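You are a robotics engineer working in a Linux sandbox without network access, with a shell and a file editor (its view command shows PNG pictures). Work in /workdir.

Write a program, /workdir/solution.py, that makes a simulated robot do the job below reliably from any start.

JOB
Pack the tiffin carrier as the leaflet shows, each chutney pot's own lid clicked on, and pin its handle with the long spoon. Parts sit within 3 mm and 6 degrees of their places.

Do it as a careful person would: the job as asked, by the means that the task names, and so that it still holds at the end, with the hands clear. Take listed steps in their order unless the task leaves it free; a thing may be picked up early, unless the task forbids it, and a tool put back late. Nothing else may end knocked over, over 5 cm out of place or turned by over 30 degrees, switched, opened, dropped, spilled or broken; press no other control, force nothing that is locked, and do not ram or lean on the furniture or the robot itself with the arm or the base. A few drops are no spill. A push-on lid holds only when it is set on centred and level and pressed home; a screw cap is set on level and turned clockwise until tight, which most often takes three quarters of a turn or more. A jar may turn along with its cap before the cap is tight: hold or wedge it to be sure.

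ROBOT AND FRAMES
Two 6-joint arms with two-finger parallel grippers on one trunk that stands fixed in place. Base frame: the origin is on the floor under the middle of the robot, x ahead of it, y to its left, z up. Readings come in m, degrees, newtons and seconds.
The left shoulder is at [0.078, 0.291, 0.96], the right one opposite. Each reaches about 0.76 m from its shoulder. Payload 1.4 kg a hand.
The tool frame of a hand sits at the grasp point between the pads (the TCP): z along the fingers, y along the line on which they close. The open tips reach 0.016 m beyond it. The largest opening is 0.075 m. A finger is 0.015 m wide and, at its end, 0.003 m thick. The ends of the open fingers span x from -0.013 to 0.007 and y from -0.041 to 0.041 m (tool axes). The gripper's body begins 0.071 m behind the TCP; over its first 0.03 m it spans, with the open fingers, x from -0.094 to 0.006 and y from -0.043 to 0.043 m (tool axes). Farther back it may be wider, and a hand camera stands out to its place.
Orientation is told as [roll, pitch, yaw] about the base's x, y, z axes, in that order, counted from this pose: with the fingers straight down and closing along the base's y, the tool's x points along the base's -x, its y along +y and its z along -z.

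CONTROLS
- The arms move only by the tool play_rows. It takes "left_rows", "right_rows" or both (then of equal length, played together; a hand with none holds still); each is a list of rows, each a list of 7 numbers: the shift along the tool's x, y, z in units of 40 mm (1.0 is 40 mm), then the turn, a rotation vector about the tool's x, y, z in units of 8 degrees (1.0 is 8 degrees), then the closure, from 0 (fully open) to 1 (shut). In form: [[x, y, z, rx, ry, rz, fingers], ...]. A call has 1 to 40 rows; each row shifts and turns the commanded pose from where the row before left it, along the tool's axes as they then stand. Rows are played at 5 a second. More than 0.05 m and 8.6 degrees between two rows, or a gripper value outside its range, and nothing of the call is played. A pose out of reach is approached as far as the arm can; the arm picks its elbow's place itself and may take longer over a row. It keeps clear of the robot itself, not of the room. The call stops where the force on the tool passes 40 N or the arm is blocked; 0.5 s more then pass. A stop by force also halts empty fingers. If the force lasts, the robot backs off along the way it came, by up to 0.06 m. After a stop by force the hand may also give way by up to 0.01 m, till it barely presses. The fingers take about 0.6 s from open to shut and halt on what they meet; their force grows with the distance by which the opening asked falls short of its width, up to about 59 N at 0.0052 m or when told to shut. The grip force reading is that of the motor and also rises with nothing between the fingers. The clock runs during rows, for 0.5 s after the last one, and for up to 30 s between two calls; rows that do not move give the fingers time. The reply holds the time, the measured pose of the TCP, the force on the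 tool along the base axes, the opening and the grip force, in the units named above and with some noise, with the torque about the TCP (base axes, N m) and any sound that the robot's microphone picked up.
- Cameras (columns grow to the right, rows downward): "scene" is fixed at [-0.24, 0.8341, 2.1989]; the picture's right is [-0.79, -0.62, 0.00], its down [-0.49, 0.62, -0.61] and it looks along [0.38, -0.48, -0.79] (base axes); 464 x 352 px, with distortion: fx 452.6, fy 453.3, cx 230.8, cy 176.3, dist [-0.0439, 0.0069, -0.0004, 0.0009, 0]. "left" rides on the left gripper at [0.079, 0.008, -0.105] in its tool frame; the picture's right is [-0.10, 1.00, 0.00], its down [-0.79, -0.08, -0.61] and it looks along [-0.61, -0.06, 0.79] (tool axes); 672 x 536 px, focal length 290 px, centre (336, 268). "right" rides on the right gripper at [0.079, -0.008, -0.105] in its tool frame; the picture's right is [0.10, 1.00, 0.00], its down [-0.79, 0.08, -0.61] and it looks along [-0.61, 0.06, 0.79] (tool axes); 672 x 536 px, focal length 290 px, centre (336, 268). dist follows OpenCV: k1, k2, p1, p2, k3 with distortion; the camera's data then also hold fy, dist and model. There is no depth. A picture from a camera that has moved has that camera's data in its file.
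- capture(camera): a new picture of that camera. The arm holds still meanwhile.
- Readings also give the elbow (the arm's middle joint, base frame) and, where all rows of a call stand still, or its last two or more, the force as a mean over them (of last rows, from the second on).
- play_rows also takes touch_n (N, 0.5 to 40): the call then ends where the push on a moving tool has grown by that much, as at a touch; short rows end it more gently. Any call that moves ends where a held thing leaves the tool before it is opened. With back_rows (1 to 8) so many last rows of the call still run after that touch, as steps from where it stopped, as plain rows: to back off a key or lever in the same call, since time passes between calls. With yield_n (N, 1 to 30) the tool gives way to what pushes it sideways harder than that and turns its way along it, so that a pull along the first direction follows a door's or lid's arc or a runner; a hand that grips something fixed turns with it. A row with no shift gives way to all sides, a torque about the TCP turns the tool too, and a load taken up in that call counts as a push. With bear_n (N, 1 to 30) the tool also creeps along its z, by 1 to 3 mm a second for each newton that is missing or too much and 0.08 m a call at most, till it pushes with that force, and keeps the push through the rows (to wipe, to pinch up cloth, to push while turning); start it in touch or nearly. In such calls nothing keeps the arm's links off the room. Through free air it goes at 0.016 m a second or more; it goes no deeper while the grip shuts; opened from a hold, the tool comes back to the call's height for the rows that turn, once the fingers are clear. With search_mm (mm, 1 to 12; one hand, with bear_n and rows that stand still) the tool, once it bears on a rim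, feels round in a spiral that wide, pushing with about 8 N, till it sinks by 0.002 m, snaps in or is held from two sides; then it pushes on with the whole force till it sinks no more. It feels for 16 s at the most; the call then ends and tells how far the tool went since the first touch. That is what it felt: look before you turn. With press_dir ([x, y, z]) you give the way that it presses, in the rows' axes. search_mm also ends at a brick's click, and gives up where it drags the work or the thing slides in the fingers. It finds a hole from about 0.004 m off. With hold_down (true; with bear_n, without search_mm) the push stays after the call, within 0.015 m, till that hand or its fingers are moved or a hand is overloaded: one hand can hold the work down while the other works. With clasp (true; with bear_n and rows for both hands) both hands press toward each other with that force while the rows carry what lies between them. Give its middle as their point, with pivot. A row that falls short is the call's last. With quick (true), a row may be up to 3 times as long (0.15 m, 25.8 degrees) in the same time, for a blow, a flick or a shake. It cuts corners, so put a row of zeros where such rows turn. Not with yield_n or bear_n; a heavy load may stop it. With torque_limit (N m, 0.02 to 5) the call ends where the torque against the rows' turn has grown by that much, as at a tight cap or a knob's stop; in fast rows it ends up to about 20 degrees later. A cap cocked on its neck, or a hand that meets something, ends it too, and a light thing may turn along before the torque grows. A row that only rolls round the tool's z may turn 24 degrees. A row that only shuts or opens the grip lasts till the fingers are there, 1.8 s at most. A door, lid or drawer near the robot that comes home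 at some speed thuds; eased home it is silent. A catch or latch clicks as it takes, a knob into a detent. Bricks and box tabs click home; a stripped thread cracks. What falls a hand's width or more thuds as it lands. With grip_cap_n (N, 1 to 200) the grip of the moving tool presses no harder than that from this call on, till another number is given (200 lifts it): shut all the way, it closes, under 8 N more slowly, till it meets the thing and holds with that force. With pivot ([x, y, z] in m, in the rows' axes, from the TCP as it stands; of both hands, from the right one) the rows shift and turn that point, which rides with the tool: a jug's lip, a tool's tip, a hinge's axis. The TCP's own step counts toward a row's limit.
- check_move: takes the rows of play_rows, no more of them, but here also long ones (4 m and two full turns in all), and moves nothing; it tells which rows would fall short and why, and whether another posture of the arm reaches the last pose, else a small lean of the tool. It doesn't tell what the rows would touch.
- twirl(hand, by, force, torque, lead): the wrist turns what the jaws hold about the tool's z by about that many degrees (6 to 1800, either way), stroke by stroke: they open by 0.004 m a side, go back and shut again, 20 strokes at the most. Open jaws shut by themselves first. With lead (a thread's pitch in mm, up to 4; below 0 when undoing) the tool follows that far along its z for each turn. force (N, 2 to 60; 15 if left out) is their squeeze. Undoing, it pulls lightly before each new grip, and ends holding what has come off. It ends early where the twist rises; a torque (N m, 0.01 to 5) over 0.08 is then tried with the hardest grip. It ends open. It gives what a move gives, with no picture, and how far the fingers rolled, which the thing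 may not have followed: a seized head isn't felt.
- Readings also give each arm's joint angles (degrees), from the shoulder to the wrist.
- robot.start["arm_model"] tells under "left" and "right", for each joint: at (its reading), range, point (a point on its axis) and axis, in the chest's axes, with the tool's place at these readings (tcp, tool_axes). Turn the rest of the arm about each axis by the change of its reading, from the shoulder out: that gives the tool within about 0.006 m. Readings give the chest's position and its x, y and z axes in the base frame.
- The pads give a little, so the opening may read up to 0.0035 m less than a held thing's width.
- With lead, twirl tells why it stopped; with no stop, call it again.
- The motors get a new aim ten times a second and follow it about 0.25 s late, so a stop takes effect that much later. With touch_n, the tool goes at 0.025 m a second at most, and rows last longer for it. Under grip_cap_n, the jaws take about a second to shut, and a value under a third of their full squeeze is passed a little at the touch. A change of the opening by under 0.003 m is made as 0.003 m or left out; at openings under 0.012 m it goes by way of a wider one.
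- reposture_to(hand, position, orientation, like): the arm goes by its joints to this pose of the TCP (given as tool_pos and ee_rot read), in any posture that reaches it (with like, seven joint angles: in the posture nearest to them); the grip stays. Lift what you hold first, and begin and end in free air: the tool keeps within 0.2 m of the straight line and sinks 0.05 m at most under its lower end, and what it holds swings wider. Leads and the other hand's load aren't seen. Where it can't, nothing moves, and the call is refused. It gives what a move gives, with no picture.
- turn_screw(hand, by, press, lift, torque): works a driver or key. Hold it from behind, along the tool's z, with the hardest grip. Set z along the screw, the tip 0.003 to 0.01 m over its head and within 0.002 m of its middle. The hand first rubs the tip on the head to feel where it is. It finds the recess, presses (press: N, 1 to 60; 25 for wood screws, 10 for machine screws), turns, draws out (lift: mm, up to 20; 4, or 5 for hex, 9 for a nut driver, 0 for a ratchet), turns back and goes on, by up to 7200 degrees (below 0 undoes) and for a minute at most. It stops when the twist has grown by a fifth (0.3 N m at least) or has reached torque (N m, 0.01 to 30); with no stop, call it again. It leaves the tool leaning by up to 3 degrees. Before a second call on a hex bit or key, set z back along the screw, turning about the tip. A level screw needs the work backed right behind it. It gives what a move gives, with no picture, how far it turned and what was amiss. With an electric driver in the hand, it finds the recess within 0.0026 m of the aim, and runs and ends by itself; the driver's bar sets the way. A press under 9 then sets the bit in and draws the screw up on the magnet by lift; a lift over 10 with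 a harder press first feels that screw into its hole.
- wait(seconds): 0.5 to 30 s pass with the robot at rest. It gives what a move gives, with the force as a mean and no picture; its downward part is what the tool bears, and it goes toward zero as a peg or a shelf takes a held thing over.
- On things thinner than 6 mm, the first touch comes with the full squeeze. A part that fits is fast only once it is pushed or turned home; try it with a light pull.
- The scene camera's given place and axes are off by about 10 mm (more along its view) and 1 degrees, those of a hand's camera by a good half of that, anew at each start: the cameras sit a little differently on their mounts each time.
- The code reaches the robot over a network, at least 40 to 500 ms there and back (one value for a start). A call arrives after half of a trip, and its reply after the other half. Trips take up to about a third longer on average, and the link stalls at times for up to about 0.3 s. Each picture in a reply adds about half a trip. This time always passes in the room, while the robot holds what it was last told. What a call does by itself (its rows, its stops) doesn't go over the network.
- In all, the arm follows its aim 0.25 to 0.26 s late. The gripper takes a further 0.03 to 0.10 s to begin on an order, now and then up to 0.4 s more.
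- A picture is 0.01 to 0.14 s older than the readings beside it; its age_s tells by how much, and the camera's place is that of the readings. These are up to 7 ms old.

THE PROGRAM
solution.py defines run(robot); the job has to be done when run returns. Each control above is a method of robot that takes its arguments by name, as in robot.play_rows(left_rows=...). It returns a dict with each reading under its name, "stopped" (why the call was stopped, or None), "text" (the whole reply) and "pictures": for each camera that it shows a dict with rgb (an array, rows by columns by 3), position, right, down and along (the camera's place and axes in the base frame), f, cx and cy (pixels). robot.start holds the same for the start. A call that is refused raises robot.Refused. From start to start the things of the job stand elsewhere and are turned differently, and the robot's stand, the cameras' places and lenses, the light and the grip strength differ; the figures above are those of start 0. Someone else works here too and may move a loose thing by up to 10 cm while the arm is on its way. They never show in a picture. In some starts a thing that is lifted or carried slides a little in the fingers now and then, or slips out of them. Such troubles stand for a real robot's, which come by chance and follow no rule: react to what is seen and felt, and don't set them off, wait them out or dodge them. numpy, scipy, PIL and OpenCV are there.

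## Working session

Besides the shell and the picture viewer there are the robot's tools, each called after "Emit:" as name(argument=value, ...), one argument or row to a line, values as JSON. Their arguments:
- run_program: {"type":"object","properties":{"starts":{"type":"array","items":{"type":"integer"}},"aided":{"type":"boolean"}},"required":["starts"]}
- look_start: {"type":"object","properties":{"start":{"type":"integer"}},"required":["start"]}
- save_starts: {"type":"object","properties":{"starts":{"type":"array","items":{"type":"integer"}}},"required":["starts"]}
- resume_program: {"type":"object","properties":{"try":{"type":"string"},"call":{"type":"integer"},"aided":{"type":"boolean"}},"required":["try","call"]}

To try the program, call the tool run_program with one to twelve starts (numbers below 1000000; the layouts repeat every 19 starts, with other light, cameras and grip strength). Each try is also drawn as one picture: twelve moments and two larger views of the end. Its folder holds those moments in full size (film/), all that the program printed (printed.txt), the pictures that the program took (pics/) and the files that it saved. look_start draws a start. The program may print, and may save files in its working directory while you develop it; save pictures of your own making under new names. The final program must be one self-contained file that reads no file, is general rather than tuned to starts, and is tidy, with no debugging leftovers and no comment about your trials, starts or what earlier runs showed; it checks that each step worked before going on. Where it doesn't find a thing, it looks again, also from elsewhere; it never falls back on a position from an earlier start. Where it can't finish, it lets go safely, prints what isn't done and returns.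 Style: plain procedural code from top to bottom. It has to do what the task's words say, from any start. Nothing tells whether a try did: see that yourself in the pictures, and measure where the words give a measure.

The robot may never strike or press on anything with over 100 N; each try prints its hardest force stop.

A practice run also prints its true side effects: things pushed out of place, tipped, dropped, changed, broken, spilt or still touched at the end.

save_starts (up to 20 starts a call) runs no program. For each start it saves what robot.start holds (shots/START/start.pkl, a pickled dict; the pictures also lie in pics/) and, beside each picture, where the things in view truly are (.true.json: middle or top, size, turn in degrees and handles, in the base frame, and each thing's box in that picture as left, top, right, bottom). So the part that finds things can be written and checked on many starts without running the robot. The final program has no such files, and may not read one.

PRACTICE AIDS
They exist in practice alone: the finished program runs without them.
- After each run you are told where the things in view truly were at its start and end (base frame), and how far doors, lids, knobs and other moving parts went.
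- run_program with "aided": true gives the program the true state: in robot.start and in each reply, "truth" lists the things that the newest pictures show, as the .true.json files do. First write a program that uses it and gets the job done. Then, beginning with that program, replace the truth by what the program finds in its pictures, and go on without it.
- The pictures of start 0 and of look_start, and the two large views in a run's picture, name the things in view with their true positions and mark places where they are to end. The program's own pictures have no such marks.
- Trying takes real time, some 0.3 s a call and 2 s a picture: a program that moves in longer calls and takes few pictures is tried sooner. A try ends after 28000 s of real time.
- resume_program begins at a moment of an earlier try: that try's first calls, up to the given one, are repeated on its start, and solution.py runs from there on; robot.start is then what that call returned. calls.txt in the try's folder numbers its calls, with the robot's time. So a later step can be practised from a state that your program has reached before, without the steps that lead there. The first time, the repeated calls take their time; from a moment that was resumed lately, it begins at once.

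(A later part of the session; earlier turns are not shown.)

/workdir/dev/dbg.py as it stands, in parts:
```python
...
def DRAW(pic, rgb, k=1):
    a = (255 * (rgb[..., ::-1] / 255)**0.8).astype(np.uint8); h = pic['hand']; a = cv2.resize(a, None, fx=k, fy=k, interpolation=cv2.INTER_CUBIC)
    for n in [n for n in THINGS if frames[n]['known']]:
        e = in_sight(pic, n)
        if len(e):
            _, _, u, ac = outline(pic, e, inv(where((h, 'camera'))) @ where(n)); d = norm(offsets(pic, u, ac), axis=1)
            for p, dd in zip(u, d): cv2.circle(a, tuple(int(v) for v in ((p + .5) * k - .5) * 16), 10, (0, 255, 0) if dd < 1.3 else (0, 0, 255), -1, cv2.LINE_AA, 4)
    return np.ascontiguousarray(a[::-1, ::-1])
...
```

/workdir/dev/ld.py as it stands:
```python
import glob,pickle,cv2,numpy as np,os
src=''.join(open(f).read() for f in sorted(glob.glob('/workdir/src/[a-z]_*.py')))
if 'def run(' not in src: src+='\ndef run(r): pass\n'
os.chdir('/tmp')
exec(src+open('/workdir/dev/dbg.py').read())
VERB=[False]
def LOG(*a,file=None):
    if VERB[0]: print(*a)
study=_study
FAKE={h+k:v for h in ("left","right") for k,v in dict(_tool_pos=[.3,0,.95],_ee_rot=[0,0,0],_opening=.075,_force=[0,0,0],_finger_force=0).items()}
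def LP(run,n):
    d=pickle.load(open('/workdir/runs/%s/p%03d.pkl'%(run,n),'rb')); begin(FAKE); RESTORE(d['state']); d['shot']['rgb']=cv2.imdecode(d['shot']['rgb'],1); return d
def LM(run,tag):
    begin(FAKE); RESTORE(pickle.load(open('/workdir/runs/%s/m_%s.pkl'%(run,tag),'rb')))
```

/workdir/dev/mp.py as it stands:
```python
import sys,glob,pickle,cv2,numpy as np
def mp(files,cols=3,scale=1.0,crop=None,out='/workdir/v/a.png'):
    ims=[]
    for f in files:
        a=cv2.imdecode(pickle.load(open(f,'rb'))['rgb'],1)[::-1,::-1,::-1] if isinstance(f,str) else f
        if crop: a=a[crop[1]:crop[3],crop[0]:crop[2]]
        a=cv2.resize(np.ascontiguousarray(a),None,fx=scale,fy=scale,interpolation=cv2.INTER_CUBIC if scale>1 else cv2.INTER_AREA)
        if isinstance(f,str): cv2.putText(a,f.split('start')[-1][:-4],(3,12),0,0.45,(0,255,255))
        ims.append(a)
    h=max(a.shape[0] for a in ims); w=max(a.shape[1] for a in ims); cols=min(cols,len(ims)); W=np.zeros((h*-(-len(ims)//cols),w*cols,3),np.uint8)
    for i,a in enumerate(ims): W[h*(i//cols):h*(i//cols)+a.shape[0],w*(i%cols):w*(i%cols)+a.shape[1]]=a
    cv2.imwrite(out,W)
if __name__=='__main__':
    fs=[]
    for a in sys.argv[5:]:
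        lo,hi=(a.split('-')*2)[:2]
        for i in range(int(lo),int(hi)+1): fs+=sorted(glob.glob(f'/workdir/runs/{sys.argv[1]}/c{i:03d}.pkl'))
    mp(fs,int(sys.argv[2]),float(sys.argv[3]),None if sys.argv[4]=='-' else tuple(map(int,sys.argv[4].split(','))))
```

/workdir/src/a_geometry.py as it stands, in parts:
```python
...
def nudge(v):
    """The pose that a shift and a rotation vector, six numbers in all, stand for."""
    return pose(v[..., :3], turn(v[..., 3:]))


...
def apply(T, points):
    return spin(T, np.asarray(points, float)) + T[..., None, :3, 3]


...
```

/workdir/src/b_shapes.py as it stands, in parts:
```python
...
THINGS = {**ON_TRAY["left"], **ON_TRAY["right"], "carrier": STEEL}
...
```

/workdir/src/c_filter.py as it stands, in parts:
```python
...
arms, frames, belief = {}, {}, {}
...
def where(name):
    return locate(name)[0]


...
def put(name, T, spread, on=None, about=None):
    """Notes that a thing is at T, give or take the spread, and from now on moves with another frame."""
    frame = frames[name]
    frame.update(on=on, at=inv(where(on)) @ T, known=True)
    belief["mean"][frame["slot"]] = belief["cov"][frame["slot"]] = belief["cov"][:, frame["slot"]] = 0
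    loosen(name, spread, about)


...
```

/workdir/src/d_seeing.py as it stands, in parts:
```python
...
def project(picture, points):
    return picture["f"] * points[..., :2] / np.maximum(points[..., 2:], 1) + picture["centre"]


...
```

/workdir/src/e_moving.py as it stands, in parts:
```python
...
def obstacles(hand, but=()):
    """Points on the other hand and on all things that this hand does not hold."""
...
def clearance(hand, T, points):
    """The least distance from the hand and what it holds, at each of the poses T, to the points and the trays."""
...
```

View /workdir/v/a.png

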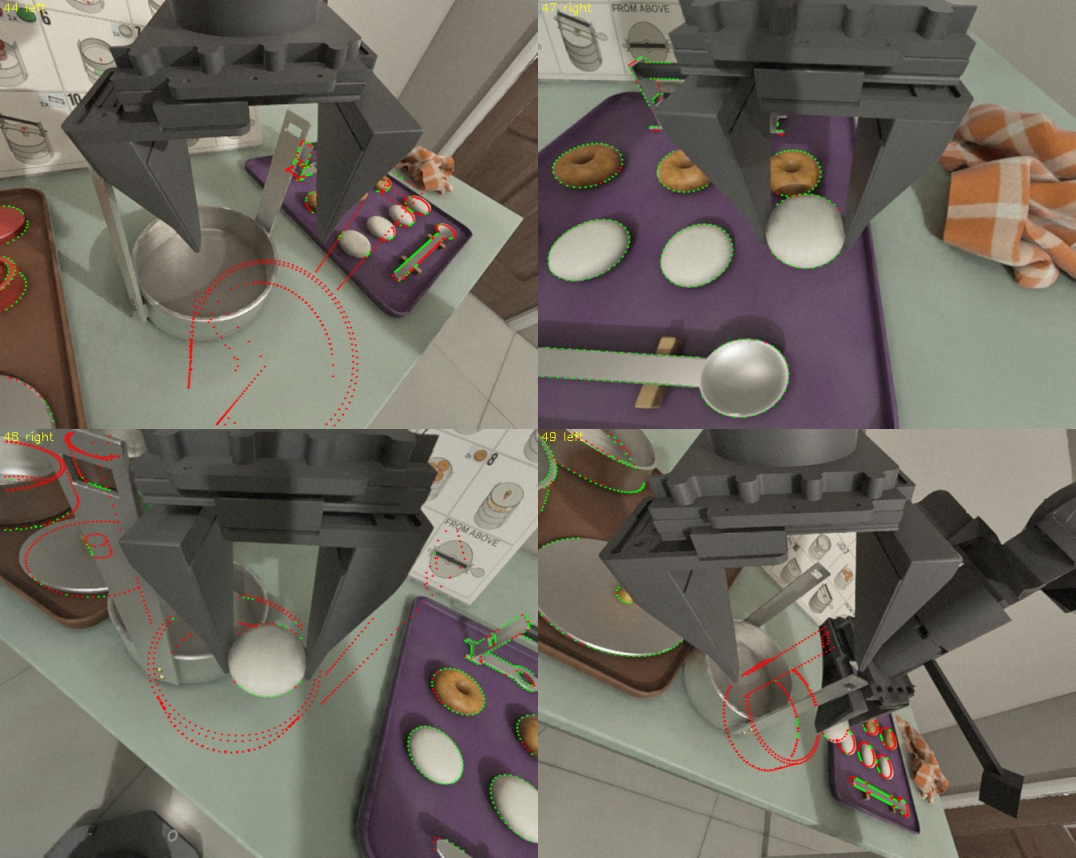

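```bash
cd /workdir; grep -E "^(5[6-9]|6[0-4]) " runs/014_start0/log.txt | cut -c1-220;  grep -E "^(5[6-9]|6[0-4]) " runs/014_start0/moves.txt | cut -c1-250; cd dev; cat > t8.py <<'E'
from ld import *
for n in (41,42,43,44,45,46,47,48):
    d=LP('014_start0',n); print(n,d['state']['calls'],[(t['centre'],t['yaw'],t['tilt']) for t in d['truth'] if 'carrier' in t['name']], where('left')[:3,3], where('right')[:3,3])
d=LP('014_start0',44); put('carrier',nudge(np.array([498,13,740,0,0,-81.])),[0]*6); print(clearance('left',where('left')[None],obstacles('left')))
E
python3 t8.py
```

```text
56 lag -0.2 [0.  0.  1.5] [ 0.28  0.25 -0.17]
57 grip left 17.0 200 -> 16.8 0.0
58 CHECK opened | C [0.404, -0.003] -80.0 0
58 way 15 [ 1.5  0.  70. ] -0.0 [ 4  4  4  5  5  5  6  6  7  8  8  8 10 13 16]
60   MOVED carrier 0.47
60 pic 42 left lid:0.86:0.4:6 foid:0.71:0.4:2 repo:0.84:0.3:2 grpo:0.81:0.2:2 seva:0.69:0.3:1 seti:0.68:0.9:4 car:0.73:1.8:17
61 pic 43 right rig:0.76:0.3:1 spo:0.91:1.2:2 seid:0.86:0.3:1 fiid:0.86:0.4:1 thid:0.86:0.4:1 foid:0.86:0.6:1 thva:0.84:0.2:1 fiva:0.83:0.2:1
62 grip left 75.0 200 -> 74.9 0.1
62 travel left [430.03  19.16 871.98] attempts 5 spare 1.1 ends [30.15 36.62] len 306
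64 pic 44 left lef:0.8:0.5:1 repo:0.73:1.8:4 reca:0.75:0.2:2 car:0.04:0.9:3
64 CHECK inspected | C [0.498, 0.013] -81.0 0
64 ===== carrier clock 113.3 cpu 19
64 travel left [330. 350. 950.] attempts 7 spare 2.9 ends [37.28 50.  ] len 413
56 drive left 2 miss [ 0.05  0.04 -0.16  0.27 -0.17  0.02] way [-0.1  1.   1.  -1.   0.3  1. ] sag [-0.06  0.09 -0.18  0.13  0.08  0.  ] ld [-0.72 -0.58 -1.62  0.08] err [ 0.3  0.3 -0.2] F [ 0.7 -0.4 -1.4] op 2.8 
59 drive left 14 miss [ 0.17  0.17 -0.16  0.11  0.11  0.12] way [-1.  -1.  -1.   1.  -0.3 -1. ] sag [-0.06  0.09 -0.18  0.13  0.08  0.  ] ld [-0. -0. -0.  0.] err [0.2 1.1 0.2] F [ 0.4 -0.5  1.3] op 16.8 
63 drive left 15 miss [-0.06  0.77  0.56 -0.95 -0.16 -0.47] way [-0.8  1.   1.  -1.  -1.  -1. ] sag [-0.02  0.13 -0.22  0.16  0.1   0.03] ld [-0. -0.  0. -0.] err [-0.6 -0.4  8.5] F [-0.5 -0.3  4.7] op 74.9 
41 52 [([0.403, -0.003, 0.841], -79.0, 1)] [376.23  69.83 894.13] [ 331.44 -350.35  949.34]
42 60 [([0.404, -0.003, 0.826], -80.0, 0)] [382.01  68.04 952.75] [ 331.55 -350.5   949.34]
43 61 [([0.404, -0.003, 0.826], -80.0, 0)] [381.89  67.53 952.68] [ 331.92 -350.81  949.35]
44 64 [([0.498, 0.013, 0.826], -81.0, 0)] [430.05  18.52 880.88] [ 332.53 -350.39  949.36]
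45 68 [([0.485, 0.03, 0.826], -99.0, 0)] [331.5  350.28 948.14] [ 443.14 -413.91  800.86]
46 71 [([0.485, 0.03, 0.826], -99.0, 0)] [331.32 350.32 948.11] [ 442.33 -413.35  765.5 ]
47 74 [([0.485, 0.03, 0.826], -99.0, 0)] [331.28 350.32 948.01] [ 441.13 -411.72  797.67]
48 78 [([0.427, 0.064, 0.826], -159.0, 0)] [315.1  115.43 913.96] [367.89 -25.89 844.78]
[5.22]
```

```bash
cd /workdir; grep -E "^(7[0-9]|8[0-5]|13[0-9]|14[0-7]) " runs/014_start18/log.txt | cut -c1-200 | grep -v "way\|travel"; cd dev; cat > t8.py <<'E'
from mp import mp
from ld import *
import sys
def crops(run,ns,name,R=60,k=3,cols=4,off=10):
    ims=[]
    for m in ns:
        d=LP(run,m); h=d['hand']; pic=study(h,d['shot'],[n for n in THINGS if frames[n]['on'] or n in(name,'carrier')])
        u=project(pic,apply(inv(where((h,'camera')))@where(name),[[0,0,off]]))[0]; u=np.clip([671-u[0],535-u[1]],R,[672-R,536-R]).astype(int)
        a=DRAW(pic,d['shot']['rgb'],k); a=a[(u[1]-R)*k:(u[1]+R)*k,(u[0]-R)*k:(u[0]+R)*k].copy(); cv2.putText(a,'%d %s'%(m,h),(3,14),0,0.5,(0,255,255)); ims.append(a)
    mp(ims,cols)
if __name__=='__main__':
    crops(sys.argv[1],eval(sys.argv[2]),sys.argv[3],*map(int,sys.argv[4:]))
E
```

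```text
71 pic 46 right rig:0.76:0.4:1 spo:0.77:1.0:4 seid:0.82:0.9:2 foid:0.79:0.8:2 seva:0.68:0.5:2 thid:0.73:1.2:1 han:0.57:1.0:1 fiid:0.84:0.5:1
71 settle right 0 [ 0.69  0.05 -0.52] [ 0.23 -0.24 -0.07]
72 grip right 0.0 3.5 -> 43.2 5.5
74 pic 47 right spo:0.76:1.7:3 seid:0.82:0.9:2 foid:0.83:1.4:2 fiva:0.65:0.3:2 seva:0.6:0.5:2 thid:0.84:0.4:1 thva:0.71:0.5:2 han:0.61:0.7:1 fiid:0.72:0.9:4
74 in hand first idli [-0.51  0.08 -1.64] [ 0.39  0.16 -0.1 ]
74 release 116.00000000000001 0.5985996589689679
77   MOVED carrier 0.71
77 pic 48 right thid:0.85:0.7:3 foid:0.74:1.3:2 thva:0.79:0.7:2 lid:0.71:1.1:5 han:0.65:1.0:1 car:0.77:0.9:20 fiid:0.66:0.9:3
78 pic 49 left lef:0.77:0.4:1 lid:0.66:2.1:6 thid:0.57:0.8:2 car:0.73:1.4:2
78 CHECK top fiid true(18.9 -24.8 83.4 t10) mine(19.3 -25.0 83.7 t10.7) | C [0.404, 0.079] -80.0 0
80   MOVED first idli 0.30
80 pic 50 right thid:0.72:1.3:3 thva:0.59:1.7:2 lid:0.74:1.0:5 car:0.7:1.1:2 fiid:0.58:0.6:17
81 pic 51 left lef:0.8:0.3:1 lid:0.8:0.8:5 car:0.74:0.8:1
82 settle right 1 [0.14 0.24 0.31 0.14 0.24 0.31] [-0.36  0.21 -0.11]
83 CHECK lined up fiid true(24.9 -24.9 10.4 t10) mine(24.5 -26.7 10.8 t10.2) | C [0.404, 0.079] -80.0 0
84 grip right 49.4 200 -> 49.0 0.0
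85 CHECK opened fiid true(27.2 -23.3 4.4 t0) mine(25.9 -25.8 3.6 t0.0) | C [0.404, 0.079] -80.0 0
131   MOVED carrier 0.47
131 pic 66 right rig:0.78:0.4:0 spo:0.84:0.9:4 foid:0.13:0.6:3 thva:0.69:0.4:3 seva:0.73:0.5:2 han:0.65:0.7:1 thid:0.82:1.1:2 car:0.61:1.5:17
131 settle right 0 [ 0.33 -0.41  0.55] [-0.05 -0.28 -0.09]
132 grip right 0.0 3.5 -> 43.6 3.5
134   MOVED carrier 0.59
134 pic 67 right spo:0.79:0.7:4 foid:0.04:0.5:3 thva:0.54:0.7:2 seva:0.71:0.9:2 han:0.69:0.6:1 repo:0.65:0.5:2 car:0.66:1.4:19 thid:0.75:0.8:4
134 in hand third idli [ 0.63 -0.16  0.2 ] [-0.    0.64  0.24]
134 release 68.00000000000001 0.2962769238769225
137   MOVED carrier 0.63
137   MOVED third idli 0.60
137 pic 68 right foid:0.09:2.9:2 repo:0.71:0.7:3 seva:0.74:0.3:2 reca:0.85:0.7:2 han:0.64:0.3:1 fiva:0.66:0.6:1 car:0.73:1.7:26 thid:0.76:1.2:17 fiid:0.71:0.3:2
138 pic 69 left lef:0.83:0.2:0 lid:0.74:0.5:8 repo:0.8:2.2:3 thva:0.8:1.1:2 car:0.66:1.7:2
138 CHECK top thid true(21.8 24.5 90.4 t6) mine(24.2 27.8 89.4 t4.0) | C [0.404, 0.079] -80.0 0
140 pic 70 right foid:0.32:2.7:2 repo:0.73:0.9:3 seva:0.77:0.6:2 reca:0.0:0.4:2 han:0.7:0.4:1 fiva:0.68:0.6:1 car:0.6:1.7:3 seid:0.69:1.1:2 fiid:0.66:0.9:2 thid:0.7:0.6:7
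141   MOVED carrier 0.67
141 pic 71 left lef:0.82:0.2:0 lid:0.58:4.3:7 repo:0.77:2.9:2 car:0.74:0.7:13
144 settle right 3 [0.36 0.61 0.34 0.36 0.61 0.34] [0.22 0.06 0.03]
145 CHECK lined up thid true(22.6 23.3 12.4 t6) mine(24.9 27.0 10.9 t4.8) | C [0.404, 0.079] -80.0 0
146 grip right 49.0 200 -> 48.6 0.1
147 CHECK opened thid true(23.4 22.2 3.4 t0) mine(25.9 26.3 3.6 t0.0) | C [0.404, 0.079] -80.0 0
```

```bash
cd /workdir/dev; python3 t8.py 014_start18 "(66,67,68,70)" "third idli" 65 3; cp ../v/a.png /tmp/a1.png;  python3 t8.py 014_start18 "(46,47,48,50)" "first idli" 65 3; python3 - <<'E'
from mp import *
a=np.vstack([cv2.imread('/tmp/a1.png'),cv2.imread('/workdir/v/a.png')]); b=np.hstack([cv2.imread('/workdir/runs/014_start18/o%03d.jpg'%n) for n in (49,69,71)]); b=cv2.resize(b,(a.shape[1],int(b.shape[0]*a.shape[1]/b.shape[1])),interpolation=cv2.INTER_AREA); cv2.imwrite('/workdir/v/a.png',np.vstack([a,b]))
E
```

```text
(no output)
```

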